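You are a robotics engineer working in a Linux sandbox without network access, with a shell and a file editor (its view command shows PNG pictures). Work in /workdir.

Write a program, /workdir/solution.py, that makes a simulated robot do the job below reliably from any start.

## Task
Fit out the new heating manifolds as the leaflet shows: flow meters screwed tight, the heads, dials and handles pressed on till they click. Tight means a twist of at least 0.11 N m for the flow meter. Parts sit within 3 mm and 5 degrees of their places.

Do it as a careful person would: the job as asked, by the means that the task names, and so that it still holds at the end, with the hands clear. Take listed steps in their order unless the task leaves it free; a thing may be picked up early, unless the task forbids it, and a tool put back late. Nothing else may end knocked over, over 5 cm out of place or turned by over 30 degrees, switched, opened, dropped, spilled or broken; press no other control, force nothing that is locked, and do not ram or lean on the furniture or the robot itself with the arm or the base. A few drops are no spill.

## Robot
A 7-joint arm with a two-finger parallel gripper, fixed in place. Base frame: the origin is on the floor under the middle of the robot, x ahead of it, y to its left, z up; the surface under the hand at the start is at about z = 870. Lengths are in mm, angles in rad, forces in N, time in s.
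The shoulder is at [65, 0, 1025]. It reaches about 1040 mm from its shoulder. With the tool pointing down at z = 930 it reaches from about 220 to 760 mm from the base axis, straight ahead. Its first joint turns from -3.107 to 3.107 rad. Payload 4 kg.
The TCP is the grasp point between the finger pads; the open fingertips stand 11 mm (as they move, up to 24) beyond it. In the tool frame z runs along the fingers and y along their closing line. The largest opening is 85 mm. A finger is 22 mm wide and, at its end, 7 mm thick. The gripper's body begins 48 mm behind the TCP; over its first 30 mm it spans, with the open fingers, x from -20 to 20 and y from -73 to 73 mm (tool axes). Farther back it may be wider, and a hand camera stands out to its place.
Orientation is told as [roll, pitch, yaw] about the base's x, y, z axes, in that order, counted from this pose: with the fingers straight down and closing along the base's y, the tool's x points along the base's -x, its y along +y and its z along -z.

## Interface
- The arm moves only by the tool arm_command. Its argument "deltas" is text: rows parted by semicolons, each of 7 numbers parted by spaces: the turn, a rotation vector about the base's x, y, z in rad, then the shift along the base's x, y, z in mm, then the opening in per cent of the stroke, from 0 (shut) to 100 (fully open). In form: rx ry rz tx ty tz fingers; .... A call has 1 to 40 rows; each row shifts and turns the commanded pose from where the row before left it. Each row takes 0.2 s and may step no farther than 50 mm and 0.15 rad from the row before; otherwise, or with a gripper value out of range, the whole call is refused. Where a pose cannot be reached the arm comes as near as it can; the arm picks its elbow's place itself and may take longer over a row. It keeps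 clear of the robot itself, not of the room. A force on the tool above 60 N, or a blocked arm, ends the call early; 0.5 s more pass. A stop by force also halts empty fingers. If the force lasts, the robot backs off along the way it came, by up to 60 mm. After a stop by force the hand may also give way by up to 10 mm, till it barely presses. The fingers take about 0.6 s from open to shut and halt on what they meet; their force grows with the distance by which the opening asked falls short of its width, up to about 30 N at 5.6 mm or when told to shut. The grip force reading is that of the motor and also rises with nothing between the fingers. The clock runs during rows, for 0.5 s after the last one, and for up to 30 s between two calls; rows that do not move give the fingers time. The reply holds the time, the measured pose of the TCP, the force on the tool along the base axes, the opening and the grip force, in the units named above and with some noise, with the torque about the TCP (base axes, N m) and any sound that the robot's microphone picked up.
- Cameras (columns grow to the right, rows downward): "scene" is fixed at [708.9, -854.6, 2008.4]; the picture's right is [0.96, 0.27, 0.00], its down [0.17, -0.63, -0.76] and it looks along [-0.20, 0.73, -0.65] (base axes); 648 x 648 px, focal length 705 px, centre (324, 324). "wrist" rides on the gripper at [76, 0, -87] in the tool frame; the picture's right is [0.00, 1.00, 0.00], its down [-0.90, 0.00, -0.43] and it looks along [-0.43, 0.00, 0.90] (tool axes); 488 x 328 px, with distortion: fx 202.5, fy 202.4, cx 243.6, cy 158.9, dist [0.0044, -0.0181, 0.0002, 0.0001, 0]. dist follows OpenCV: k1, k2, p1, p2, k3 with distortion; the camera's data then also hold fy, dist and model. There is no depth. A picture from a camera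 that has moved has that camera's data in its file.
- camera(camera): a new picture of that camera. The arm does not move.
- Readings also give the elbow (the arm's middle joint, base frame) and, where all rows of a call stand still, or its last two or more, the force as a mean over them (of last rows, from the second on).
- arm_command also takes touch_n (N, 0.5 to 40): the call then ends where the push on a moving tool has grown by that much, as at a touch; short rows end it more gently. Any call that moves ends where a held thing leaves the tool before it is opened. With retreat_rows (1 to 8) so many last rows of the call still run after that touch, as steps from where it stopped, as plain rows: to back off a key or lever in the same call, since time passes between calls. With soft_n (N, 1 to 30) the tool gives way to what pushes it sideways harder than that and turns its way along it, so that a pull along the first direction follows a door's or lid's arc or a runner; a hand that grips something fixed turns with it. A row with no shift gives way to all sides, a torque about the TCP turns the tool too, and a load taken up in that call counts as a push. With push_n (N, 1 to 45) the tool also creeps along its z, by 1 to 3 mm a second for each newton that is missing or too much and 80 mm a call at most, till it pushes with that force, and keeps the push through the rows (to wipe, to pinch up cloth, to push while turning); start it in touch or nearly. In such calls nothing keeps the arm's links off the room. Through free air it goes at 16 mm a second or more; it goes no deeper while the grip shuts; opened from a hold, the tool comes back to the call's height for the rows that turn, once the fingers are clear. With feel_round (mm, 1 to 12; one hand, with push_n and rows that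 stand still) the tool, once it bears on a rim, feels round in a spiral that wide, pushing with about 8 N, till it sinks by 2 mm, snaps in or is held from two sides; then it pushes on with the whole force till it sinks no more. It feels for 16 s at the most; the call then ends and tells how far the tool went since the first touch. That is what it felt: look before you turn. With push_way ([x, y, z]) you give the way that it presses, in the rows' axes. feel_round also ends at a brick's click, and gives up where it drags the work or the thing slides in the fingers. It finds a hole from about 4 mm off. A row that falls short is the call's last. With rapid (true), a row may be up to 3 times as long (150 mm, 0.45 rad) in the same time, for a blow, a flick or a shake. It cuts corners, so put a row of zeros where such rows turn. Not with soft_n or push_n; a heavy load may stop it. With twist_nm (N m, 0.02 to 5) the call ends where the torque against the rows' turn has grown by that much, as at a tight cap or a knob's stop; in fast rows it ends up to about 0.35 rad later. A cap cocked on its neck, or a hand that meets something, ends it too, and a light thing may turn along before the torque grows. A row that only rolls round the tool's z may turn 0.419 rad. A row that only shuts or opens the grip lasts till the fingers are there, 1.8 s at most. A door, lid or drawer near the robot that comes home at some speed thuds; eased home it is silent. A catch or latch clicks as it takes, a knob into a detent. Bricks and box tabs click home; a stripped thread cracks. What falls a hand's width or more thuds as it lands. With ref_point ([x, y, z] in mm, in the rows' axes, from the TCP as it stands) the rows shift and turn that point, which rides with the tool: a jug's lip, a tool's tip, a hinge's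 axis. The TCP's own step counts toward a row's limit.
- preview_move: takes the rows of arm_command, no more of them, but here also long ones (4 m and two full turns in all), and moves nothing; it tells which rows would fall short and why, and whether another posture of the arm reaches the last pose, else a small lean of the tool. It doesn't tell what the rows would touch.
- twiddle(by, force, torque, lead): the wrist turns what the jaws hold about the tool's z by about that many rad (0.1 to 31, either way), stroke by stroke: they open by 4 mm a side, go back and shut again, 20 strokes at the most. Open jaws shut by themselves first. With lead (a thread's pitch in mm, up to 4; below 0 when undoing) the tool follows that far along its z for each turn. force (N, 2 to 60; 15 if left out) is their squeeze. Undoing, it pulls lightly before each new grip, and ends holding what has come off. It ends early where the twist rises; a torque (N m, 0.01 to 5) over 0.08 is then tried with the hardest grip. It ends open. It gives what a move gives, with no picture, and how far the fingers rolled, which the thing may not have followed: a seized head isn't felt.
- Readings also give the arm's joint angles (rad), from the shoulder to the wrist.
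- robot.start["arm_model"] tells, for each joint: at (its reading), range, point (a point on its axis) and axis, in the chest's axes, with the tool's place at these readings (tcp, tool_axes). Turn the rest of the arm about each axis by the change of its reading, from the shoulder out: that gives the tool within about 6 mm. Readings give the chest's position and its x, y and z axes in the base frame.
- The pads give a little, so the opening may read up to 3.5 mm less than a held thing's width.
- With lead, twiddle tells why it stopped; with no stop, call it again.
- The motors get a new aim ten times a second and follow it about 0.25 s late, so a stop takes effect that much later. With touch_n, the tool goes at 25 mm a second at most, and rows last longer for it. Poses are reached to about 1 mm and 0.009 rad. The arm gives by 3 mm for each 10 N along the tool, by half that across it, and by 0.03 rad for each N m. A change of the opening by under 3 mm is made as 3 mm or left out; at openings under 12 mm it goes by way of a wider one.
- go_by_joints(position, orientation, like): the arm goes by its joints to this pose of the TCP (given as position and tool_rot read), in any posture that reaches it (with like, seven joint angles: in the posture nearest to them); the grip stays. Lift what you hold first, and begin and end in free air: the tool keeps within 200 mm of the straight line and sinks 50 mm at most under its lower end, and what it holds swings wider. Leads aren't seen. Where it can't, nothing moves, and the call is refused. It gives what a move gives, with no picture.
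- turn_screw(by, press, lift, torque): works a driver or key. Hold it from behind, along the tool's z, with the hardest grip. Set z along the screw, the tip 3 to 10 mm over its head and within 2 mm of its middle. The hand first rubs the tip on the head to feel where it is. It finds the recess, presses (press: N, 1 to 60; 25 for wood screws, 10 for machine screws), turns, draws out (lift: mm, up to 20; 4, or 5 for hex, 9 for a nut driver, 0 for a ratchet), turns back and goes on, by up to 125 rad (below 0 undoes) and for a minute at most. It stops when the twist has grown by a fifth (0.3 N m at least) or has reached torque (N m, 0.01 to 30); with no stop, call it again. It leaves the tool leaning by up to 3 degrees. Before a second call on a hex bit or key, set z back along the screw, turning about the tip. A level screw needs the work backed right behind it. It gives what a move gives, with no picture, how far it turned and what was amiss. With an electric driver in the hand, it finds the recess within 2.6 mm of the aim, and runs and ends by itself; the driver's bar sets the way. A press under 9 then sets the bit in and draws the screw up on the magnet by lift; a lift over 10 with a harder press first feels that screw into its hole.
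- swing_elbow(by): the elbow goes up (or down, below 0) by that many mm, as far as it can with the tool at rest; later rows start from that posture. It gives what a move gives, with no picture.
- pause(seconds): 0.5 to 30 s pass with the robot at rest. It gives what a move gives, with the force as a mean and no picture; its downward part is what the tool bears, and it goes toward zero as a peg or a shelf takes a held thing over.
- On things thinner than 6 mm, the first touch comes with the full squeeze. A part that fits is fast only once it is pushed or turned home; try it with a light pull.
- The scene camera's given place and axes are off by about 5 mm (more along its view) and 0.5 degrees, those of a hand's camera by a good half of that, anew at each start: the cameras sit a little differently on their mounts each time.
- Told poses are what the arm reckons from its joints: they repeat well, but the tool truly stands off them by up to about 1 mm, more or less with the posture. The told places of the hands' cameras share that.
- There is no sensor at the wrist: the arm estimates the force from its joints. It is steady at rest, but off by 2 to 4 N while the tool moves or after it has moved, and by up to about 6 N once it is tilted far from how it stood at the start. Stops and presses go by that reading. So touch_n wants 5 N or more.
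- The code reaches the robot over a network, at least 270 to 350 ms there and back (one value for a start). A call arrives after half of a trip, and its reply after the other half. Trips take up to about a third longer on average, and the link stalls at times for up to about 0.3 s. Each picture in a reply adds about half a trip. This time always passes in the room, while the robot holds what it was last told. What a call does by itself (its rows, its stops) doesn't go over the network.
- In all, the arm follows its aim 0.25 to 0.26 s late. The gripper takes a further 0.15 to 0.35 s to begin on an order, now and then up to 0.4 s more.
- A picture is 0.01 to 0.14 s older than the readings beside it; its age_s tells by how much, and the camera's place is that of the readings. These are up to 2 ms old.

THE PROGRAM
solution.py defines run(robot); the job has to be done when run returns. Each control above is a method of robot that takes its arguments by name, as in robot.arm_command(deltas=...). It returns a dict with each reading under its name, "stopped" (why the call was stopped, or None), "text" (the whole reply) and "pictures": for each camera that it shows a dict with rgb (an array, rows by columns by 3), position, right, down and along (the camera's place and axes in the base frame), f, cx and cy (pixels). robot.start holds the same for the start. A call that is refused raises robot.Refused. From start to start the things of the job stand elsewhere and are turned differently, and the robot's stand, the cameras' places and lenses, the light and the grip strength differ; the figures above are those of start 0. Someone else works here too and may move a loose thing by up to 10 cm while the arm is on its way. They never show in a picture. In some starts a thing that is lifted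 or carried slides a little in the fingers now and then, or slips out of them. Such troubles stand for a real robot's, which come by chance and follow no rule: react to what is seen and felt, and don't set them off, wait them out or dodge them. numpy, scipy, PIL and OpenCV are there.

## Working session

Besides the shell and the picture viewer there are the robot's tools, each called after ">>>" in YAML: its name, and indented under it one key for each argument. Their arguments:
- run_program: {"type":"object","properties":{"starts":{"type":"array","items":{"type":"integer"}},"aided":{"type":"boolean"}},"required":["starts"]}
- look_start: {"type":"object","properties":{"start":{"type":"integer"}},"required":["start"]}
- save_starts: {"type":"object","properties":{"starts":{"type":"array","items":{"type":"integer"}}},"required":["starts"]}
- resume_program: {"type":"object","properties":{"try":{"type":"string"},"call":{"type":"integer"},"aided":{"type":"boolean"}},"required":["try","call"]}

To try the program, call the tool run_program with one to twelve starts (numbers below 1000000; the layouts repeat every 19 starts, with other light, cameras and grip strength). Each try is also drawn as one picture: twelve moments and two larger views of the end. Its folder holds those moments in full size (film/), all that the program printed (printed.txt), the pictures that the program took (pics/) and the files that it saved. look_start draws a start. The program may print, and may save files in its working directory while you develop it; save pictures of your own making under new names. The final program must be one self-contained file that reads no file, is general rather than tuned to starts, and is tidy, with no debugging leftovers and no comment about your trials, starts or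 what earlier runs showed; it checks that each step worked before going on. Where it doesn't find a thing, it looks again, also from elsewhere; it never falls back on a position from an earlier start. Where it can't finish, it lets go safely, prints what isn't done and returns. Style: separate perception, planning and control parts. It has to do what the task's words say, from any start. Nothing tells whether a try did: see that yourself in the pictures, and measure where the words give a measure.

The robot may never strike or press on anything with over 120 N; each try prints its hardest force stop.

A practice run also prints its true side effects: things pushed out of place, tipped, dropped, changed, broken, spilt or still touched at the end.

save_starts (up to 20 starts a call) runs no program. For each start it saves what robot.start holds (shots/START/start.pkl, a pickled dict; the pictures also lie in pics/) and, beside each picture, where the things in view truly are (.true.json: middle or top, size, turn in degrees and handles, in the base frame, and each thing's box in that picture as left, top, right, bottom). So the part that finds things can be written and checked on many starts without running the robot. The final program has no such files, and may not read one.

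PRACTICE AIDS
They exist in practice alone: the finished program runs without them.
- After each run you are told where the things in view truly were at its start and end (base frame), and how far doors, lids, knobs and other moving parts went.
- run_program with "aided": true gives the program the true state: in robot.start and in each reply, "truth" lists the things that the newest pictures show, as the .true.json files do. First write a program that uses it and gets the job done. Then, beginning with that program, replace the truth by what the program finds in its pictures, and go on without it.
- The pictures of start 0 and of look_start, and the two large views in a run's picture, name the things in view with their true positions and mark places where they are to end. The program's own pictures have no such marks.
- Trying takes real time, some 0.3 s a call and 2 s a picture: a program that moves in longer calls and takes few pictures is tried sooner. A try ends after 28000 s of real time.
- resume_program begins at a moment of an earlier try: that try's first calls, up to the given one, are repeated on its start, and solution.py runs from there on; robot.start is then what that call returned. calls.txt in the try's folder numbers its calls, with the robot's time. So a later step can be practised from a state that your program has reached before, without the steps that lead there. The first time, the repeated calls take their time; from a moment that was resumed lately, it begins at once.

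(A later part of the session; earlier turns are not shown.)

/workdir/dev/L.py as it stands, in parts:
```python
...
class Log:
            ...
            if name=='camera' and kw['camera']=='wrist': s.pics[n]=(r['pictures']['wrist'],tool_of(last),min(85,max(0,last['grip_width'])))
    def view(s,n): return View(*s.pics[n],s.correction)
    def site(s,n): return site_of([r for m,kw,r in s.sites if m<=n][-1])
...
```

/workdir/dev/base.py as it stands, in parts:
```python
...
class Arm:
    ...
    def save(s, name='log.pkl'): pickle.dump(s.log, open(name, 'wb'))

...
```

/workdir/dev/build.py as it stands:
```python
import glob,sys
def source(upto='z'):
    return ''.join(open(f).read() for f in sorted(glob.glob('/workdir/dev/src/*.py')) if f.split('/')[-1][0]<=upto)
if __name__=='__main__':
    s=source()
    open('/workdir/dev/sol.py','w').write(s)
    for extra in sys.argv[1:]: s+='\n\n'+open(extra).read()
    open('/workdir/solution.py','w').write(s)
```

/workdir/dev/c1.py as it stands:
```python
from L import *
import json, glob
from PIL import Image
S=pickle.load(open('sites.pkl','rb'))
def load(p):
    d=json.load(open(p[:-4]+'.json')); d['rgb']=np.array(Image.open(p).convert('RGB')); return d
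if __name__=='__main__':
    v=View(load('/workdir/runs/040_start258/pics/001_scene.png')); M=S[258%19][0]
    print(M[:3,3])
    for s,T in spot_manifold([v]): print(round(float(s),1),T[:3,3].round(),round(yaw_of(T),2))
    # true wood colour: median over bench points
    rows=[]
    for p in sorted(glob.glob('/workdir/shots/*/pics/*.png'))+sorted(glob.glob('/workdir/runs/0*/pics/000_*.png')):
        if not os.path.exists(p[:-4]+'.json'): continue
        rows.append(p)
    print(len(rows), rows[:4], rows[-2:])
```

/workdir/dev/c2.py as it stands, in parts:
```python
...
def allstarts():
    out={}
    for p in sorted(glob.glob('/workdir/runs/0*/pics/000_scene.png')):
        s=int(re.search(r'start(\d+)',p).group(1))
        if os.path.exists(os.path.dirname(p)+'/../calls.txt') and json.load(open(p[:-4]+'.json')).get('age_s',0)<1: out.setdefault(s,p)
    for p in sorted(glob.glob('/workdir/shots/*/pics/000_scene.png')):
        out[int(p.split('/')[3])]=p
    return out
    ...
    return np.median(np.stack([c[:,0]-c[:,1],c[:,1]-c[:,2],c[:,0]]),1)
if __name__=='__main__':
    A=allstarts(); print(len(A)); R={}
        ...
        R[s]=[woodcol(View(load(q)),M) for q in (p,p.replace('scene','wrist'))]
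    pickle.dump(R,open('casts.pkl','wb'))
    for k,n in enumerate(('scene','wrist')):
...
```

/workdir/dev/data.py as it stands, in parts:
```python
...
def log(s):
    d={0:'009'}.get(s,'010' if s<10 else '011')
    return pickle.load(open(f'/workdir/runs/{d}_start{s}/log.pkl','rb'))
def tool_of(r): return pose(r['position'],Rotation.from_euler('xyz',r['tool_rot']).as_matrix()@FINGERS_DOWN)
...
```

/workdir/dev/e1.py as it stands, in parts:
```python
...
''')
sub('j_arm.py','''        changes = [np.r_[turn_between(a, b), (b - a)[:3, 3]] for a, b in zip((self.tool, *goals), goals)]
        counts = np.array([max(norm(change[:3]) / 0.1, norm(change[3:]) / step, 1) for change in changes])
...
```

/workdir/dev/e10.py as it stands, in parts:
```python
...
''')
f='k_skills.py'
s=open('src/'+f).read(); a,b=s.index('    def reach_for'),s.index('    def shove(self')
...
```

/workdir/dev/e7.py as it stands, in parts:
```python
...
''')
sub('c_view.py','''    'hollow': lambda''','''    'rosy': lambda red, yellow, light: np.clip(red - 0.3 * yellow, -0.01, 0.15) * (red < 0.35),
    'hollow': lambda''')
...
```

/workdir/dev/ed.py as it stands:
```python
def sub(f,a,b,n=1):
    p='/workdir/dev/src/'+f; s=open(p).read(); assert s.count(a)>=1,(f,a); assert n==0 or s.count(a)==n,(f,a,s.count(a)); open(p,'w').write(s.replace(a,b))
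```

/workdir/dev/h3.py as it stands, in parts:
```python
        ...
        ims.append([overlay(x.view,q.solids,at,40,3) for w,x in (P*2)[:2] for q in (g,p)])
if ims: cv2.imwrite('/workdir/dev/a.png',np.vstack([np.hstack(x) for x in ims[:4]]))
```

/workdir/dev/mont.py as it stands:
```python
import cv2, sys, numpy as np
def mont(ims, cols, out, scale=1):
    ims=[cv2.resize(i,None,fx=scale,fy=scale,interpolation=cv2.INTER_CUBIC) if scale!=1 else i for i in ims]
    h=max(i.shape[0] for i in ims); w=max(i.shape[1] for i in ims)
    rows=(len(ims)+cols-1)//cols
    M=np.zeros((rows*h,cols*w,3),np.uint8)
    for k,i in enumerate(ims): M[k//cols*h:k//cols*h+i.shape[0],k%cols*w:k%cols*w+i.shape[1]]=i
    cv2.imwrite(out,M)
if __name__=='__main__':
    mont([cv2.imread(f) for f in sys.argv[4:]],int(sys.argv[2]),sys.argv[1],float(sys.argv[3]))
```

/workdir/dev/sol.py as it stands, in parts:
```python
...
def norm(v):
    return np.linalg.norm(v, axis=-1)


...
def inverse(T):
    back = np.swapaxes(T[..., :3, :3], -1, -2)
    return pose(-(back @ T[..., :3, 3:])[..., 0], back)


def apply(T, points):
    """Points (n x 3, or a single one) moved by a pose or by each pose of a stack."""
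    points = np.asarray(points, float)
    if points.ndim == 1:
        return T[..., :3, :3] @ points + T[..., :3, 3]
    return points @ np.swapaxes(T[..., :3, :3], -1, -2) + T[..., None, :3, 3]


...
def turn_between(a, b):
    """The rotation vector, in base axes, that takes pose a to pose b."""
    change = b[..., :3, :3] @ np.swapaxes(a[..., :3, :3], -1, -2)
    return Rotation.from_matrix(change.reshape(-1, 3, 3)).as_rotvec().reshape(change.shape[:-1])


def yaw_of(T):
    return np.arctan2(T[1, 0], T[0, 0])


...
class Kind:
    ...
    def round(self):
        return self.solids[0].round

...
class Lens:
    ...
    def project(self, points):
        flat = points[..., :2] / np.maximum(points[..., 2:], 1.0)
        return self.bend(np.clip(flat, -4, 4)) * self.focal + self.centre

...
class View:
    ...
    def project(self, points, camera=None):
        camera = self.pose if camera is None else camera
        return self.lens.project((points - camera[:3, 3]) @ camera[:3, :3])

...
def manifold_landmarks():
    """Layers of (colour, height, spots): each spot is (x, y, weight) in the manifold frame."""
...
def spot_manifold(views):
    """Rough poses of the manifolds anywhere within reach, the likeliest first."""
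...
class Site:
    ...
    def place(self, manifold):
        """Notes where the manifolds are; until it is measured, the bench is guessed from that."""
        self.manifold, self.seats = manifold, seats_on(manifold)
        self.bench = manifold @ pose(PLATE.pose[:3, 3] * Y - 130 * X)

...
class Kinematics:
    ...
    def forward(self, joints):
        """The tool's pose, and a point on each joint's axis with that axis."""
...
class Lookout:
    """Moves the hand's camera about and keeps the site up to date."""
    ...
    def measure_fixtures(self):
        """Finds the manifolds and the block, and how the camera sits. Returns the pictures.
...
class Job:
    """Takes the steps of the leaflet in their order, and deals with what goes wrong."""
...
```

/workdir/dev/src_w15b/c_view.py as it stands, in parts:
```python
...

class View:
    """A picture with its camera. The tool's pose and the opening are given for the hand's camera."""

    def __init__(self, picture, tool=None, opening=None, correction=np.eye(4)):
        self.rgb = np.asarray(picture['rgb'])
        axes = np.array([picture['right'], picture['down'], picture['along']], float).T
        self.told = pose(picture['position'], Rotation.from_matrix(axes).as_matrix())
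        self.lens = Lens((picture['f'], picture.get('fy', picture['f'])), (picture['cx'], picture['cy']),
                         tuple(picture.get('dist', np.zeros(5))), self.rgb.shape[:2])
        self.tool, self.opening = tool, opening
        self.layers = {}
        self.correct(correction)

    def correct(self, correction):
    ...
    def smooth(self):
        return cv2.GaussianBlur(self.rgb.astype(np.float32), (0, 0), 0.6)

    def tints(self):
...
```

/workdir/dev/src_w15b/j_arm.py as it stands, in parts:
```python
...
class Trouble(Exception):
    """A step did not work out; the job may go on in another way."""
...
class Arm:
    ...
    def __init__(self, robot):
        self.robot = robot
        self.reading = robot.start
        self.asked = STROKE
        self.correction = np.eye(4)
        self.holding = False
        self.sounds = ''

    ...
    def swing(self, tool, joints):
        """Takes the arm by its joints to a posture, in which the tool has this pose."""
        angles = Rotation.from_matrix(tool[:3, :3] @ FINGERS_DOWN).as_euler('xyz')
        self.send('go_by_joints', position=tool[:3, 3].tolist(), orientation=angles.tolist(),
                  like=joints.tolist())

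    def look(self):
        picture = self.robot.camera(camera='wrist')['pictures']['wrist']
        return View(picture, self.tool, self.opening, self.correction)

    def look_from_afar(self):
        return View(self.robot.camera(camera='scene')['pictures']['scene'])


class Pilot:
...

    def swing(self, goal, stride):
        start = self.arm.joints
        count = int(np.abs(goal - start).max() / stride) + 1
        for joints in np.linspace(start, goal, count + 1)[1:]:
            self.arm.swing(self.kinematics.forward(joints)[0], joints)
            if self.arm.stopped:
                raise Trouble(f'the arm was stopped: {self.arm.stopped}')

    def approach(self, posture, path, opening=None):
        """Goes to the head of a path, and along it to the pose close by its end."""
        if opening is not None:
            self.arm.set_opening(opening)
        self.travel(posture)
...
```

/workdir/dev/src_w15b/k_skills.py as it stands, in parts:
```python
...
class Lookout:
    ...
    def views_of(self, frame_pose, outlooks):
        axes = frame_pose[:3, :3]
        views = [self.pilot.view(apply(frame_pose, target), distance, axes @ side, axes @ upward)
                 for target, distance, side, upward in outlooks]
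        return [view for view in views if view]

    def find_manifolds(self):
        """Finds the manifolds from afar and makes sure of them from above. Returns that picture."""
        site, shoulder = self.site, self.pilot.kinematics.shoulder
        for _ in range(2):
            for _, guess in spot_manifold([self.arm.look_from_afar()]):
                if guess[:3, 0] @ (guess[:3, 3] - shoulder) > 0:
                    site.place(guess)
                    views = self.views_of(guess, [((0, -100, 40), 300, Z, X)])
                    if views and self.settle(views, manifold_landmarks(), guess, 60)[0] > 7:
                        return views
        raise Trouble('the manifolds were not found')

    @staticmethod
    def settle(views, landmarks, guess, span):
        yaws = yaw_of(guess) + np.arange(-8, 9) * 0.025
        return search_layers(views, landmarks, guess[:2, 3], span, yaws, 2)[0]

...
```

>>> save_starts:
  starts: [6140,6141,6142,6143,6144,6145,6146,6147,6148,6149,6150,6151,6152,6153,6154,6155,6156,6157,6158,6159]

```text
shots/6140: start.pkl, pics/000_scene.true.json, pics/000_wrist.true.json
shots/6141: start.pkl, pics/000_scene.true.json, pics/000_wrist.true.json
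shots/6142: start.pkl, pics/000_scene.true.json, pics/000_wrist.true.json
shots/6143: start.pkl, pics/000_scene.true.json, pics/000_wrist.true.json
shots/6144: start.pkl, pics/000_scene.true.json, pics/000_wrist.true.json
shots/6145: start.pkl, pics/000_scene.true.json, pics/000_wrist.true.json
shots/6146: start.pkl, pics/000_scene.true.json, pics/000_wrist.true.json
shots/6147: start.pkl, pics/000_scene.true.json, pics/000_wrist.true.json
shots/6148: start.pkl, pics/000_scene.true.json, pics/000_wrist.true.json
shots/6149: start.pkl, pics/000_scene.true.json, pics/000_wrist.true.json
shots/6150: start.pkl, pics/000_scene.true.json, pics/000_wrist.true.json
shots/6151: start.pkl, pics/000_scene.true.json, pics/000_wrist.true.json
shots/6152: start.pkl, pics/000_scene.true.json, pics/000_wrist.true.json
shots/6153: start.pkl, pics/000_scene.true.json, pics/000_wrist.true.json
shots/6154: start.pkl, pics/000_scene.true.json, pics/000_wrist.true.json
shots/6155: start.pkl, pics/000_scene.true.json, pics/000_wrist.true.json
shots/6156: start.pkl, pics/000_scene.true.json, pics/000_wrist.true.json
shots/6157: start.pkl, pics/000_scene.true.json, pics/000_wrist.true.json
shots/6158: start.pkl, pics/000_scene.true.json, pics/000_wrist.true.json
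shots/6159: start.pkl, pics/000_scene.true.json, pics/000_wrist.true.json
```

>>> save_starts:
  starts: [6160,6161,6162,6163,6164,6165,6166,6167,6168,6169,6170,6171,6172,6173,6174,6175,6176,6177,6178,6179]

```text
shots/6160: start.pkl, pics/000_scene.true.json, pics/000_wrist.true.json
shots/6161: start.pkl, pics/000_scene.true.json, pics/000_wrist.true.json
shots/6162: start.pkl, pics/000_scene.true.json, pics/000_wrist.true.json
shots/6163: start.pkl, pics/000_scene.true.json, pics/000_wrist.true.json
shots/6164: start.pkl, pics/000_scene.true.json, pics/000_wrist.true.json
shots/6165: start.pkl, pics/000_scene.true.json, pics/000_wrist.true.json
shots/6166: start.pkl, pics/000_scene.true.json, pics/000_wrist.true.json
shots/6167: start.pkl, pics/000_scene.true.json, pics/000_wrist.true.json
shots/6168: start.pkl, pics/000_scene.true.json, pics/000_wrist.true.json
shots/6169: start.pkl, pics/000_scene.true.json, pics/000_wrist.true.json
shots/6170: start.pkl, pics/000_scene.true.json, pics/000_wrist.true.json
shots/6171: start.pkl, pics/000_scene.true.json, pics/000_wrist.true.json
shots/6172: start.pkl, pics/000_scene.true.json, pics/000_wrist.true.json
shots/6173: start.pkl, pics/000_scene.true.json, pics/000_wrist.true.json
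shots/6174: start.pkl, pics/000_scene.true.json, pics/000_wrist.true.json
shots/6175: start.pkl, pics/000_scene.true.json, pics/000_wrist.true.json
shots/6176: start.pkl, pics/000_scene.true.json, pics/000_wrist.true.json
shots/6177: start.pkl, pics/000_scene.true.json, pics/000_wrist.true.json
shots/6178: start.pkl, pics/000_scene.true.json, pics/000_wrist.true.json
shots/6179: start.pkl, pics/000_scene.true.json, pics/000_wrist.true.json
```

>>> save_starts:
  starts: [6180,6181,6182,6183,6184,6185,6186,6187,6188,6189,6190,6191,6192,6193,6194,6195,6196,6197,6198,6199]

```text
shots/6180: start.pkl, pics/000_scene.true.json, pics/000_wrist.true.json
shots/6181: start.pkl, pics/000_scene.true.json, pics/000_wrist.true.json
shots/6182: start.pkl, pics/000_scene.true.json, pics/000_wrist.true.json
shots/6183: start.pkl, pics/000_scene.true.json, pics/000_wrist.true.json
shots/6184: start.pkl, pics/000_scene.true.json, pics/000_wrist.true.json
shots/6185: start.pkl, pics/000_scene.true.json, pics/000_wrist.true.json
shots/6186: start.pkl, pics/000_scene.true.json, pics/000_wrist.true.json
shots/6187: start.pkl, pics/000_scene.true.json, pics/000_wrist.true.json
shots/6188: start.pkl, pics/000_scene.true.json, pics/000_wrist.true.json
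shots/6189: start.pkl, pics/000_scene.true.json, pics/000_wrist.true.json
shots/6190: start.pkl, pics/000_scene.true.json, pics/000_wrist.true.json
shots/6191: start.pkl, pics/000_scene.true.json, pics/000_wrist.true.json
shots/6192: start.pkl, pics/000_scene.true.json, pics/000_wrist.true.json
shots/6193: start.pkl, pics/000_scene.true.json, pics/000_wrist.true.json
shots/6194: start.pkl, pics/000_scene.true.json, pics/000_wrist.true.json
shots/6195: start.pkl, pics/000_scene.true.json, pics/000_wrist.true.json
shots/6196: start.pkl, pics/000_scene.true.json, pics/000_wrist.true.json
shots/6197: start.pkl, pics/000_scene.true.json, pics/000_wrist.true.json
shots/6198: start.pkl, pics/000_scene.true.json, pics/000_wrist.true.json
shots/6199: start.pkl, pics/000_scene.true.json, pics/000_wrist.true.json
```

>>> save_starts:
  starts: [6200,6201,6202,6203,6204,6205,6206,6207,6208,6209,6210,6211,6212,6213,6214,6215,6216,6217,6218,6219]

```text
shots/6200: start.pkl, pics/000_scene.true.json, pics/000_wrist.true.json
shots/6201: start.pkl, pics/000_scene.true.json, pics/000_wrist.true.json
shots/6202: start.pkl, pics/000_scene.true.json, pics/000_wrist.true.json
shots/6203: start.pkl, pics/000_scene.true.json, pics/000_wrist.true.json
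shots/6204: start.pkl, pics/000_scene.true.json, pics/000_wrist.true.json
shots/6205: start.pkl, pics/000_scene.true.json, pics/000_wrist.true.json
shots/6206: start.pkl, pics/000_scene.true.json, pics/000_wrist.true.json
shots/6207: start.pkl, pics/000_scene.true.json, pics/000_wrist.true.json
shots/6208: start.pkl, pics/000_scene.true.json, pics/000_wrist.true.json
shots/6209: start.pkl, pics/000_scene.true.json, pics/000_wrist.true.json
shots/6210: start.pkl, pics/000_scene.true.json, pics/000_wrist.true.json
shots/6211: start.pkl, pics/000_scene.true.json, pics/000_wrist.true.json
shots/6212: start.pkl, pics/000_scene.true.json, pics/000_wrist.true.json
shots/6213: start.pkl, pics/000_scene.true.json, pics/000_wrist.true.json
shots/6214: start.pkl, pics/000_scene.true.json, pics/000_wrist.true.json
shots/6215: start.pkl, pics/000_scene.true.json, pics/000_wrist.true.json
shots/6216: start.pkl, pics/000_scene.true.json, pics/000_wrist.true.json
shots/6217: start.pkl, pics/000_scene.true.json, pics/000_wrist.true.json
shots/6218: start.pkl, pics/000_scene.true.json, pics/000_wrist.true.json
shots/6219: start.pkl, pics/000_scene.true.json, pics/000_wrist.true.json
```

```bash
cd /workdir/dev; export OMP_NUM_THREADS=1; sed -i '/import matplotlib/d' c2.py; python c2.py 2>&1 | cut -c1-400
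```

```text
410
scene 410
[[-0.23  0.09  0.13  0.17  0.2   0.22  0.25  0.27  0.31]
 [ 0.01  0.15  0.19  0.24  0.27  0.29  0.34  0.35  0.36]
 [ 4.46  4.53  4.62  4.74  4.83  4.9   5.02  5.07  5.45]]
[[258.0, -0.23, 0.01, 4.6], [6178.0, 0.11, 0.14, 4.52], [81.0, 0.06, 0.2, 4.61], [6033.0, 0.11, 0.15, 4.67], [241.0, 0.31, 0.35, 5.03], [204.0, 0.09, 0.18, 4.78], [116.0, 0.09, 0.19, 4.78], [6036.0, 0.08, 0.19, 4.69]]
wrist 401
[[0.04 0.08 0.12 0.16 0.19 0.21 0.25 0.29 0.32]
 [0.1  0.17 0.19 0.24 0.26 0.29 0.33 0.36 0.37]
 [4.35 4.49 4.66 4.83 4.94 5.04 5.16 5.25 5.45]]
[[5014.0, 0.04, 0.1, 4.7], [5030.0, 0.08, 0.14, 4.81], [5034.0, 0.32, 0.35, 4.9], [238.0, 0.04, 0.22, 4.89], [5010.0, 0.3, 0.36, 4.94], [5051.0, 0.32, 0.32, 5.22], [6076.0, 0.07, 0.19, 4.83], [235.0, 0.26, 0.37, 4.7]]
```

```bash
cd /workdir/dev; export OMP_NUM_THREADS=1
cat > c4.py <<'E'
from c2 import *
R=pickle.load(open('casts.pkl','rb')); A=allstarts()
def wood_tint(rgb, share):
    logs=np.log(cv2.GaussianBlur(np.float32(rgb),(0,0),1.5)+4).reshape(-1,3)
    tints=-np.diff(logs[(logs.min(1)>3.5)&(logs.max(1)<5.5)])
    steps=np.arange(-1,1.5,0.02)
    counts=ndimage.gaussian_filter(np.histogram2d(*tints.T,[steps,steps])[0],2)
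    common=np.argwhere((counts==ndimage.maximum_filter(counts,3))&(counts>share*counts.max()))
    return steps[common[common.sum(1).argmax()]]+0.01
if __name__=='__main__':
  for share in (0.15,0.3,0.5):
    for k,n in enumerate(('scene','wrist')):
        a=np.array([[s,*(wood_tint(load(p.replace('scene',n))['rgb'],share)-R[s][k][:2])] for s,p in A.items() if R[s][k] is not None])
        print(share,n,np.percentile(a[:,1:],[0,1,50,99,100],axis=0).round(2).T.tolist(),a[np.argsort(-norm(a[:,1:]))[:4]].round(2).tolist())
E
python c4.py; cat > c5.py <<'E'
from c2 import *
for s in range(19):
    st=pickle.load(open(f'/workdir/shots/{s}/start.pkl','rb')); M=S[s][0]
    print(s,apply(inverse(M),np.array(st['position'])).round(),round(st['joint angles'][6],2),end=' | ')
E
python c5.py
```

```text
0.15 scene [[-0.03, -0.03, -0.01, 0.01, 0.02], [-0.02, -0.02, -0.0, 0.02, 0.04]] [[6022.0, 0.02, 0.04], [110.0, -0.03, -0.02], [4.0, -0.03, -0.02], [5017.0, -0.03, -0.02]]
0.15 wrist [[-0.05, -0.03, 0.0, 0.02, 0.02], [-0.03, -0.02, 0.0, 0.02, 0.03]] [[101.0, -0.05, -0.03], [6162.0, -0.04, -0.02], [6124.0, -0.03, -0.03], [6.0, -0.04, -0.0]]
0.3 scene [[-0.03, -0.03, -0.01, 0.01, 0.02], [-0.02, -0.02, -0.0, 0.02, 0.04]] [[6022.0, 0.02, 0.04], [110.0, -0.03, -0.02], [4.0, -0.03, -0.02], [5017.0, -0.03, -0.02]]
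0.3 wrist [[-0.05, -0.03, 0.0, 0.02, 0.02], [-0.03, -0.02, 0.0, 0.02, 0.03]] [[101.0, -0.05, -0.03], [6162.0, -0.04, -0.02], [6124.0, -0.03, -0.03], [6.0, -0.04, -0.0]]
0.5 scene [[-0.03, -0.03, -0.01, 0.01, 0.02], [-0.02, -0.02, -0.0, 0.02, 0.04]] [[6022.0, 0.02, 0.04], [110.0, -0.03, -0.02], [4.0, -0.03, -0.02], [5017.0, -0.03, -0.02]]
0.5 wrist [[-0.05, -0.03, 0.0, 0.02, 0.02], [-0.03, -0.02, 0.0, 0.02, 0.03]] [[101.0, -0.05, -0.03], [6162.0, -0.04, -0.02], [6124.0, -0.03, -0.03], [6.0, -0.04, -0.0]]
0 [-88. 212. 287.] 1.53 | 1 [-158.   59.  315.] 2.55 | 2 [-37.  70. 339.] 2.69 | 3 [-118. -277.  329.] -2.44 | 4 [-107.  -72.  305.] 2.57 | 5 [-255.  127.  289.] 2.08 | 6 [-209.  295.  248.] 2.59 | 7 [-130.   59.  290.] 1.85 | 8 [-57. -54. 278.] 2.43 | 9 [-138.  161.  248.] 2.36 | 10 [ 80. -81. 247.] 2.53 | 11 [ -71. -271.  289.] -2.83 | 12 [-58.  -0. 248.] 2.53 | 13 [  20. -242.  276.] -2.48 | 14 [-43.  68. 307.] 2.48 | 15 [-24. -61. 248.] 2.53 | 16 [ -77. -242.  333.] -2.74 | 17 [-261. -277.  318.] -2.03 | 18 [ 46. 143. 302.] 2.6 | 
```

```bash
cd /workdir/dev; export OMP_NUM_THREADS=1; cat ed.py; grep -n "View(" src/*.py rec.py data.py replay.py t6.py mk_setups.py | cut -c1-170; cat > e16a.py <<'E'
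from ed import sub
sub('c_view.py','''class View:
    """A picture with its camera. The tool's pose and the opening are given for the hand's camera."""

    def __init__(self, picture, tool=None, opening=None, correction=np.eye(4)):
        self.rgb = np.asarray(picture['rgb'])
''','''WOOD_TINT = np.array([0.2, 0.27])       # log ratios of red to green and of green to blue


def colour_gains(rgb):
    """Gains that undo a strong colour cast in a wide picture, whose warmest common tint is the wood's."""
    logs = np.log(cv2.GaussianBlur(np.float32(rgb), (0, 0), 1.5) + 4).reshape(-1, 3)
    tints, edges = -np.diff(logs[(logs.min(1) > 3.5) & (logs.max(1) < 5.5)]), np.arange(-1, 1.5, 0.02)
    counts = ndimage.gaussian_filter(np.histogram2d(*tints.T, [edges, edges])[0], 2)
    common = np.argwhere((counts == ndimage.maximum_filter(counts, 3)) & (counts >= 0.2 * counts.max()))
    cast = edges[common[common.sum(1).argmax()]] + 0.01 - WOOD_TINT
    return np.exp(np.float32([-cast[0], 0, cast[1]]) * (norm(cast) > 0.15))


class View:
    """A picture with its camera. The tool's pose and the opening are given for the hand's camera."""

    def __init__(self, picture, tool=None, opening=None, correction=np.eye(4), gains=None):
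        self.rgb = np.asarray(picture['rgb'])
        self.gains = colour_gains(self.rgb) if gains is None else gains
''')
sub('c_view.py','''        return cv2.GaussianBlur(self.rgb.astype(np.float32), (0, 0), 0.6)
''','''        return cv2.GaussianBlur(np.minimum(np.float32(self.rgb * self.gains), 255), (0, 0), 0.6)
''')
sub('j_arm.py','''        self.correction = np.eye(4)
        self.holding''','''        self.correction, self.gains = np.eye(4), None       # of the hand's camera
        self.holding''')
sub('j_arm.py','self.opening, self.correction)','self.opening, self.correction, self.gains)')
E
python e16a.py && python build.py rec.py && cat > c6.py <<'E'
from c2 import *
from multiprocessing import Pool
A=allstarts()
def one(s):
    M=S[s%19][0]; v=View(load(A[s])); G=spot_manifold([v])
    good=lambda T: norm((T-M)[:3,3])<40 and norm(turn_between(T,M))<0.15
    facing=lambda T: T[:3,0]@(T[:3,3]-(65,0,0))>0
    return s,max([sc for sc,T in G if good(T)],default=0),max([sc for sc,T in G if not good(T) and facing(T)],default=0),max([sc for sc,T in G if norm((T-M)[:3,3])>130 and facing(T)],default=0),float(np.abs(np.log(v.gains)).max())
if __name__=='__main__':
    with Pool(2) as P: a=np.array(P.map(one,list(A)))
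    np.save('c6.npy',a); np.set_printoptions(suppress=True)
    print(np.percentile(a[:,1:],[0,1,5,50,95,99,100],axis=0).round(1).T); print(a[np.argsort(a[:,1])[:8]].round(1)); print(a[a[:,4]>0].round(2)); print((a[:,1]-a[:,2]).min())
E
time python c6.py
```

```text
def sub(f,a,b,n=1):
    p='/workdir/dev/src/'+f; s=open(p).read(); assert s.count(a)>=1,(f,a); assert n==0 or s.count(a)==n,(f,a,s.count(a)); open(p,'w').write(s.replace(a,b))
src/j_arm.py:115:        return View(picture, self.tool, self.opening, self.correction)
src/j_arm.py:118:        return View(self.robot.camera(camera='scene')['pictures']['scene'])
data.py:14:        if name=='camera' and kw['camera']=='wrist': out.append(View(r['pictures']['wrist'],tool,op))
data.py:17:    L=log(s); return View(L[0][2]['pictures']['scene']),views_of(L),L[0][2]
t6.py:6:    vs=[View(*p,c) for p in pics]; review(vs,site)
[[ 0.   9.1 12.6 14.9 16.2 16.7 17.1]
 [ 0.   0.   0.   6.3  8.7  9.5  9.9]
 [ 0.   0.   0.   0.   8.7  9.5  9.9]
 [ 0.   0.   0.   0.   0.   0.1  0.5]]
[[6162.     0.     4.5    4.5    0. ]
 [  72.     0.     4.7    4.7    0. ]
 [6042.     6.8    6.5    6.5    0. ]
 [6152.     9.     5.2    5.2    0. ]
 [5010.     9.1    7.4    7.4    0. ]
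 [6126.     9.6    5.4    0.     0. ]
 [ 108.     9.9    5.     5.     0. ]
 [   9.    10.1    6.     0.     0. ]]
[[  81.     14.97    6.62    0.      0.15]
 [ 204.     14.35    6.39    0.      0.13]
 [ 258.     15.42    6.39    0.      0.45]
 [ 116.     13.64    8.72    8.72    0.13]
 [6036.     14.69    0.      0.      0.13]]
-4.691888332366943
real	2m8.537s
user	4m0.443s
sys	0m8.270s
```

```bash
cd /workdir/dev; export OMP_NUM_THREADS=1; cat > c7.py <<'E'
from c2 import *
A=allstarts(); ims=[]
for s in (6162,72,6042,6152,5010,6126):
    print(s,s%19,A[s]); v=View(load(A[s])); M=S[s%19][0]; im=v.rgb.copy()
    q=v.project(apply(M,np.array([(-88,-310,10),(79,-310,10),(79,110,10),(-88,110,10)],float)))
    cv2.polylines(im,[np.int32(q)],True,(255,0,255),1); cv2.putText(im,str(s),(10,30),0,1,(255,255,0),2); ims.append(cv2.resize(im,(500,500),interpolation=cv2.INTER_AREA))
Image.fromarray(np.vstack([np.hstack(ims[:3]),np.hstack(ims[3:])])).save('/workdir/dev/a.png')
E
python c7.py
```

```text
6162 6 /workdir/shots/6162/pics/000_scene.png
72 15 /workdir/runs/024_start72/pics/000_scene.png
6042 0 /workdir/shots/6042/pics/000_scene.png
6152 15 /workdir/shots/6152/pics/000_scene.png
5010 13 /workdir/shots/5010/pics/000_scene.png
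6126 8 /workdir/shots/6126/pics/000_scene.png
```

View /workdir/dev/a.png

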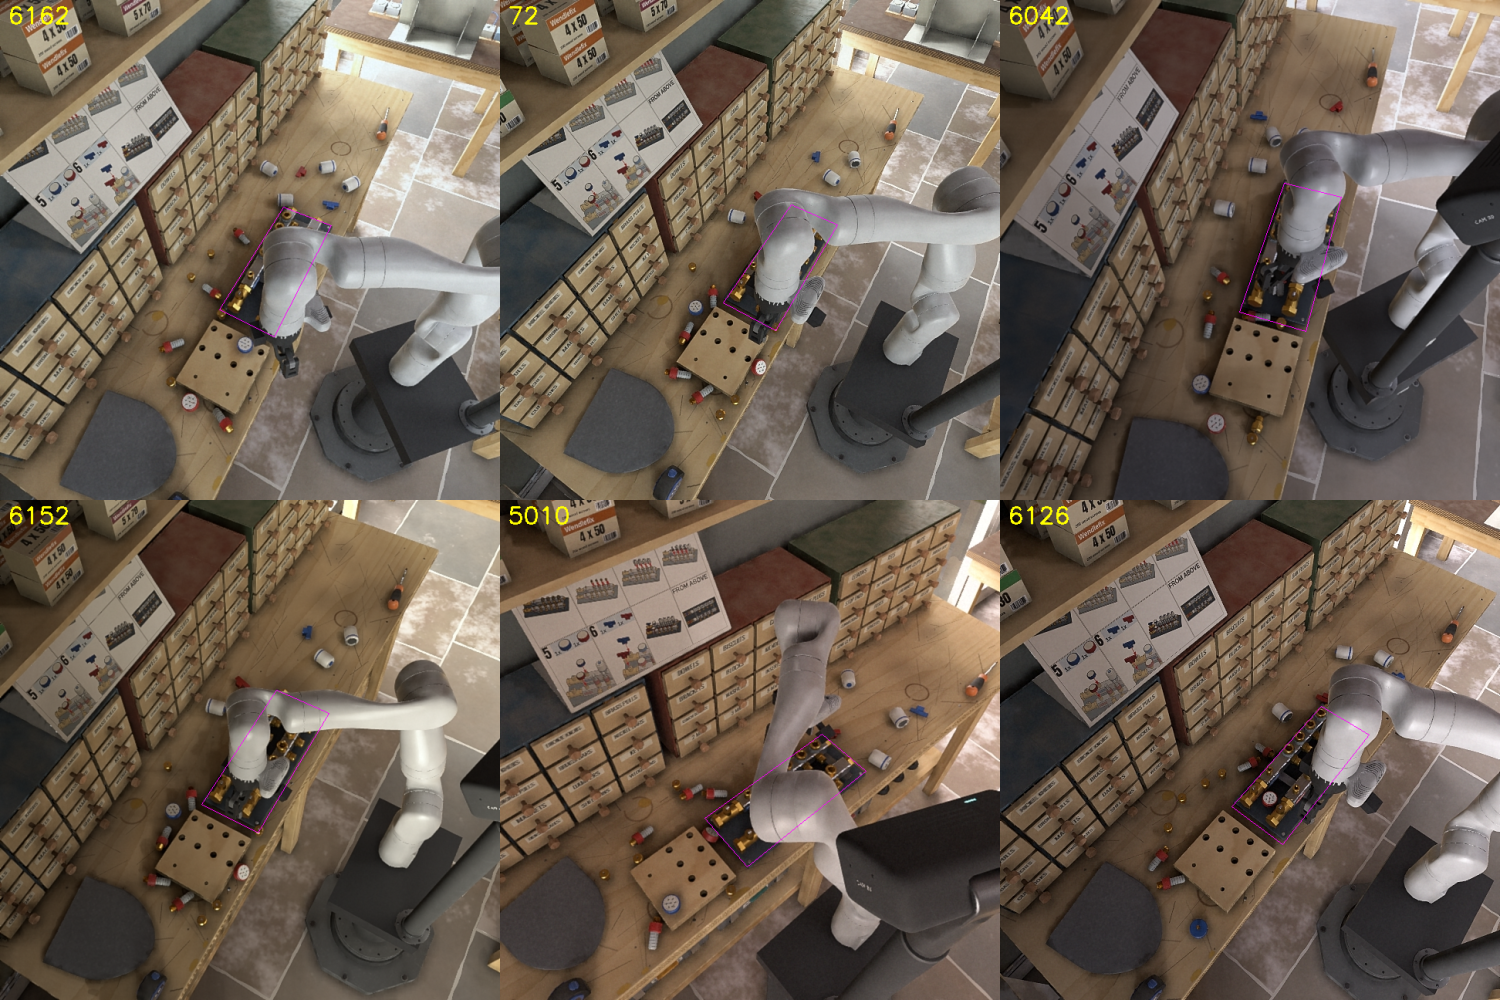

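```bash
cd /workdir/dev; export OMP_NUM_THREADS=1; sed -n 1,20p data.py; cat > c8.py <<'E'
from c2 import *
from multiprocessing import Pool
A=[s for s in allstarts() if os.path.exists(f'/workdir/shots/{s}/start.pkl')]
def one(s):
    M=S[s%19][0]; st=pickle.load(open(f'/workdir/shots/{s}/start.pkl','rb')); v=View(st['pictures']['wrist'],tool_of(st),85); G=spot_manifold([v])
    good=lambda T: norm((T-M)[:3,3])<40 and norm(turn_between(T,M))<0.15
    facing=lambda T: T[:3,0]@(T[:3,3]-(65,0,0))>0
    return s,max([sc for sc,T in G if good(T)],default=0),max([sc for sc,T in G if not good(T) and facing(T)],default=0),max([sc for sc,T in G if norm((T-M)[:3,3])>130 and facing(T)],default=0),float(np.abs(np.log(v.gains)).max())
if __name__=='__main__':
    with Pool(2) as P: a=np.array(P.map(one,list(A)))
    np.save('c8.npy',a); np.set_printoptions(suppress=True)
    print(np.percentile(a[:,1:],[0,1,5,50,95,99,100],axis=0).round(1).T); print(a[a[:,4]>0].round(2))
    for l in range(19):
        b=a[a[:,0]%19==l]; print(l,len(b),b[:,1].min().round(1),b[:,1].max().round(1),'false',b[:,2].max().round(1))
    c=np.load('c6.npy'); low=c[c[:,1]<12]; print([(int(s),round(t,1),a[a[:,0]==s,1].round(1).tolist()) for s,t in low[:,:2].tolist()])
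E
time python c8.py
```

```text
import pickle,glob,json,sys,numpy as np
sys.path.insert(0,'/workdir/dev')
from sol import *
from mont import mont
def log(s):
    d={0:'009'}.get(s,'010' if s<10 else '011')
    return pickle.load(open(f'/workdir/runs/{d}_start{s}/log.pkl','rb'))
def tool_of(r): return pose(r['position'],Rotation.from_euler('xyz',r['tool_rot']).as_matrix()@FINGERS_DOWN)
def views_of(L):
    out=[];op=85
    for name,kw,r in L:
        if isinstance(r,str): continue
        if 'grip_width' in r: op=min(85,max(0,r['grip_width'])); tool=tool_of(r)
        if name=='camera' and kw['camera']=='wrist': out.append(View(r['pictures']['wrist'],tool,op))
    return out
def survey(s):
    L=log(s); return View(L[0][2]['pictures']['scene']),views_of(L),L[0][2]
def truth(s):
    out={}
    for f in glob.glob(f'/workdir/shots/{s}/pics/*.true.json'):
[[ 0.   7.4  9.3 14.5 16.2 16.5 16.8]
 [ 0.   0.   0.   5.9  6.9  7.6  8. ]
 [ 0.   0.   0.   0.   0.   7.5  8. ]
 [ 0.   0.   0.   0.   0.   0.   0.2]]
[[5014.     14.48    0.      0.      0.16]
 [5030.     12.79    6.6     0.      0.12]
 [6076.     15.22    5.41    0.      0.13]]
0 17 7.0 13.8 false 6.8
1 17 7.1 15.5 false 8.0
2 17 11.8 16.5 false 6.2
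3 18 9.1 16.8 false 6.5
4 18 10.2 16.5 false 7.0
5 19 10.3 15.9 false 6.5
6 17 0.0 16.0 false 8.0
7 16 9.5 16.2 false 6.7
8 16 12.2 16.1 false 7.2
9 16 13.2 16.2 false 6.5
10 16 11.5 16.5 false 6.7
11 17 10.9 16.4 false 6.6
12 16 10.3 16.1 false 7.5
13 16 11.7 16.1 false 6.4
14 16 11.5 16.5 false 6.8
15 16 8.4 15.9 false 6.5
16 17 10.2 16.0 false 7.1
17 17 9.1 16.2 false 6.8
18 17 9.7 16.2 false 7.3
[(6, 11.1, [0.0]), (9, 10.1, [13.3]), (72, 0.0, []), (240, 11.3, []), (108, 9.9, [15.3]), (5010, 9.1, [15.9]), (5054, 11.9, [8.9]), (6007, 10.5, [14.7]), (6042, 6.8, [9.9]), (6126, 9.6, [14.3]), (6152, 9.0, [15.1]), (6162, 0.0, [8.2])]
real	1m24.081s
user	2m37.952s
sys	0m4.478s
```

```bash
cd /workdir/dev; export OMP_NUM_THREADS=1; cat > e16b.py <<'E'
from ed import sub
sub('k_skills.py','''    def find_manifolds(self):
        """Finds the manifolds from afar and makes sure of them from above. Returns that picture."""
        site, shoulder = self.site, self.pilot.kinematics.shoulder
        for _ in range(2):
            for _, guess in spot_manifold([self.arm.look_from_afar()]):
                if guess[:3, 0] @ (guess[:3, 3] - shoulder) > 0:
                    site.place(guess)
                    views = self.views_of(guess, [((0, -100, 40), 300, Z, X)])
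                    if views and self.settle(views, manifold_landmarks(), guess, 60)[0] > 7:
                        return views
        raise Trouble('the manifolds were not found')
''','''    def glances(self):
        """Sets of pictures for which the arm goes nowhere: from afar, and from the hand as it turns round."""
        for _ in range(2):
            yield [self.arm.look_from_afar()]
            views = []
            for roll in np.copysign(2.4, self.arm.joints[6]) * np.linspace(1, -1, 4):
                with suppress(Refusal):
                    self.pilot.swing(np.r_[self.arm.joints[:6], roll], 1.1)
                views.append(self.arm.look())
            yield views

    def find_manifolds(self):
        """Finds the manifolds and makes sure of them from above. Returns that picture.

        Where the drawers are follows from the manifolds, so the arm only goes to a clear match.
        """
        site, shoulder = self.site, self.pilot.kinematics.shoulder
        for glance in self.glances():
            for score, guess in spot_manifold(glance):
                if score > 10.5 and guess[:3, 0] @ (guess[:3, 3] - shoulder) > 0:
                    site.place(guess)
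                    views = self.views_of(guess, [((0, -100, 40), 300, Z, X)])
                    if views and self.settle(views, manifold_landmarks(), guess, 60)[0] > 7:
                        self.arm.gains = views[0].gains
                        return views
        raise Trouble('the manifolds were not found')
''')
sub('j_arm.py','''    def swing(self, goal, stride):
        start = self.arm.joints
        count = int(np.abs(goal - start).max() / stride) + 1
        for joints in np.linspace(start, goal, count + 1)[1:]:
            self.arm.swing(self.kinematics.forward(joints)[0], joints)
            if self.arm.stopped:
                raise Trouble(f'the arm was stopped: {self.arm.stopped}')
''','''    def swing(self, goal, stride):
        """Turns the joints evenly to a posture. If the arm meets something, it takes its last stride back."""
        start = self.arm.joints
        postures = np.linspace(start, goal, int(np.abs(goal - start).max() / stride) + 2)
        for before, after in zip(postures, postures[1:]):
            self.arm.swing(self.kinematics.forward(after)[0], after)
            if self.arm.stopped:
                reason = self.arm.stopped
                with suppress(Refusal):
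                    self.arm.swing(self.kinematics.forward(before)[0], before)
                raise Trouble(f'the arm was stopped: {reason}')
''')
E
python e16b.py; sed -i 's/def view(s,n): return View(\*s.pics\[n\],s.correction)/def view(s,n): return View(*s.pics[n],s.correction,np.ones(3,np.float32))/' L.py; sed -i 's/View(\*p,c)/View(*p,c,np.ones(3,np.float32))/' t6.py; cat setup_only.py; sed -n 1,75p rec.py
```

```text
def _work(self):
    self.lookout.set_up()
    print('block', (inverse(self.site.manifold) @ self.site.block)[:2, [0, 3]].round(2).tolist(), len(self.site.parts), len(self.site.missing()))
Job.work=_work
import pickle, time, traceback, os
class Rec:
    """Logs every call to log.pkl (a stream of pickles)."""
    def __init__(s, robot):
        s.r = robot; s.start = robot.start; s.Refused = robot.Refused; s.f = open('log.pkl', 'wb'); s.n = 0; s.t = 0; s.truth = []
        s.put(('start', {}, robot.start))
    def put(s, item): pickle.dump(item, s.f); s.f.flush()
    def __getattr__(s, name):
        def f(**kw):
            s.n += 1
            try: r = getattr(s.r, name)(**kw)
            except s.Refused as e:
                s.put((name, kw, 'refused ' + str(e))); raise
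            s.t = r.get('time', s.t)
            if name == 'camera': s.truth = r.get('truth') or []
            s.put((name, kw, {k: v for k, v in r.items() if k not in ('pictures', 'truth') or name == 'camera'})); return r
        return f
def site_state(site):
    return dict(M=site.manifold, bench=site.bench, block=site.block, clutter=[(c.pose, c.half) for c in site.clutter], bare=site.bare, knobs=[(c.pose, c.half) for c in site.knobs],
                parts=[(p.kind.name, p.pose, p.merit, p.fitted) for p in site.parts], seats=[site.parts.index(s.part) if s.part in site.parts else None for s in site.seats])
def instrument(job, robot):
    out = open('trace.txt', 'w')
    def say(*a): print(robot.n, '%.0fs' % robot.t, *a, file=out, flush=True)
    def inM(p): return apply(inverse(job.site.manifold), p).round().astype(int).tolist()
    def nm(k): return k.name.replace('valve ', '').replace('flow ', '')
    def where(p): return '%s%s t%.0f m%.2f' % (nm(p.kind), str(inM(p.middle)).replace(' ', ''), np.degrees(p.tilt), p.merit)
    def terr(kind, T, R=np.eye(3)):
        z = kind.hull[:, 2]; c = apply(T, Z * (z.min() + z.max()) / 2); w = kind.name.split()[-1]
        ts = [t for t in robot.truth if 'centre' in t and (w in t['name'] or (w == 'dial' and 'thermo' in t['name']))]
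        if not ts: return ''
        t = min(ts, key=lambda t: norm(c - t['centre']))
        return 'TRUE%s t%s' % (str(((t['centre'] - c) @ R).round(1).tolist()).replace(' ', ''), t.get('tilt'))
    def wrap_(obj, name, before=None, after=None, loud=False):
        f = getattr(obj, name)
        def g(*a, **k):
            if before: before(*a, **k)
            t = time.process_time()
            try: r = f(*a, **k)
            except Trouble as e:
                if loud: say('  TROUBLE in', name, type(e).__name__, e, 'at', inM(job.arm.tool[:3, 3]) if job.site.manifold is not None else '', [f.name for f in traceback.extract_tb(e.__traceback__) if f.name != "g"][1:3])
                raise
            if after: after(r, time.process_time() - t, *a, **k)
            return r
        setattr(obj, name, g)
    def snap(tag, **k): robot.put(('site', dict(tag=tag, **k), dict(site_state(job.site), correction=job.arm.correction)))
    def picked(k, t, part, seat, *a):
        if any(f.name == 'shove' for f in traceback.extract_stack()): return
        snap('pick', part=job.site.parts.index(part), seat=seat and job.site.seats.index(seat))
        say('plan', where(part), terr(part.kind, part.pose), 'NONE' if k is None else ('ROUGH%.1f ' % k.grip.cost) * k.grip.rough + 'c%.1f w%.0f/%d sl%.0f lean%.0f -> %s%.0f %s' % (k.cost, k.grip.width, k.opening, np.degrees(k.grip.slant), np.degrees(angle_between(k.path[2][:3, 2], -Z)), k.landing.manner, np.degrees(angle_between(k.landing.pose[:3, 2], Z)), inM(k.landing.pose[:3, 3])[:2]), '%.1fs' % t)
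    wrap_(job.planner, 'pick', after=picked)
    wrap_(job.lookout, 'set_up', after=lambda r, t: (snap('setup'), say('setup %.0fs' % t, (inverse(job.site.manifold) @ job.site.bench)[:2, 3].round(1), 'clutter', [inM(c.pose[:3, 3])[:2] for c in job.site.clutter], len(job.site.bare), 'missing', [k.name for k in job.site.missing()], len(job.site.parts), '; '.join(where(p) for p in job.site.parts if p.merit < 0.55))), loud=True)
    wrap_(job.lookout, 'search', before=lambda *a: snap('search'), after=lambda r, t, k: say('SEARCH', k.name, '; '.join(where(p) for p in job.site.loose if p.kind is k)))
    wrap_(job.lookout, 'look_round', before=lambda *a: snap('round'), after=lambda r, t, p, k: say('  ROUND', k.name, 'LOST' if k in job.site.missing() else '', '; '.join(where(p) for p in job.site.loose if p.kind is k)))
    wrap_(job.lookout, 'inspect', before=lambda p: snap('inspect', part=job.site.parts.index(p)))
    wrap_(job.planner, 'has_caught', after=lambda r, t, p, g, tool, o: say('  caught' if r else '  NOCATCH', terr(p.kind, p.pose, tool[:3, :3]), 'w%.1f' % o))
    wrap_(job.hand, 'grasp', after=lambda r, t, *a: r or say('  NOGRASP'))
    wrap_(job.planner, 'adjusted', after=lambda r, t, *a: r or say('  NOADJUST'))
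    wrap_(job, 'trawl', before=lambda p, s: say('TRAWL', job.site.seats.index(s)), loud=True)
    wrap_(job.planner, 'blind_pick', after=lambda r, t, *a: r or say('  blind NONE'))
    wrap_(job.hand, 'lower', after=lambda r, t, *a: say('  lowered %.1f' % r, job.arm.sounds))
    wrap_(job.hand, 'feel_in', after=lambda r, t, *a: say('  FELT', job.arm.stopped[16:50], job.arm.sounds))
    for name in ('press_on', 'screw_in'):
        wrap_(job.hand, name, after=lambda r, t, tool, *a, name=name: say('  ' + name, r, '%.1f' % job.hand.short_of(tool), job.arm.sounds, job.arm.reading.get('fingers rolled', '')))
    wrap_(job.hand, 'press_home', before=lambda p: say('  THUMB'), after=lambda *a: say('  thumbed', job.arm.sounds), loud=True)
    wrap_(job.planner, 'shove', after=lambda r, t, p, l: say('  SHOVE', r and (r.shift @ job.site.manifold[:3, :3]).round(), '%.1fs' % t))
    wrap_(job.hand, 'put_aside', before=lambda: say('  PUT ASIDE'), loud=True)
    wrap_(job.hand, 'replan', after=lambda r, t, *a: say('  REPLAN', r.manner, inM(r.pose[:3, 3])))
    wrap_(job, 'advance', loud=True)
    wrap_(job.pilot.router, 'low_way', after=lambda r, t, *a: r is None and say('  NOLOW'))
    wrap_(job.arm, 'reach', after=lambda r, t, *g: r or say('  SHORT', len(g), job.arm.stopped[:90], '%.1f %.2f' % (norm((job.arm.tool - g[-1])[:3, 3]), norm(turn_between(job.arm.tool, g[-1]))), job.arm.joints.round(2).tolist()))
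    fih, sc = fit_in_hand, seated
    def fit_in_hand_(kind, T, view, *a):
        S = fih(kind, T, view, *a); R = view.tool[:3, :3]
        robot.put(('inhand', dict(kind=kind.name), dict(T=T, S=S, correction=job.arm.correction)))
        say('  inhand', 'same' if S is T else 'MOVED %s %s' % ((apply(S - T, kind.pivot) @ R).round(1), np.degrees(turn_between(T, S) @ R).round(0)), terr(kind, T, R)); return S
```

```bash
cd /workdir/dev; export OMP_NUM_THREADS=1; cat > glance_test.py <<'E'
_glances=Lookout.glances
def glances(self):
    for i,g in enumerate(_glances(self)):
        print(i,[(round(float(s),1),T[:2,3].round().tolist(),round(float(yaw_of(T)),1)) for s,T in spot_manifold(g)[:3]],[round(float(np.abs(np.log(v.gains)).max()),2) for v in g])
        if i>0: yield g
Lookout.glances=glances
def _work(self):
    views=self.lookout.measure_fixtures()
    print('M',self.site.manifold[:2,3].round(1),self.arm.gains.round(2))
Job.work=_work
Job.undone=lambda self: []
E
python build.py glance_test.py rec.py
```

```text
(no output)
```

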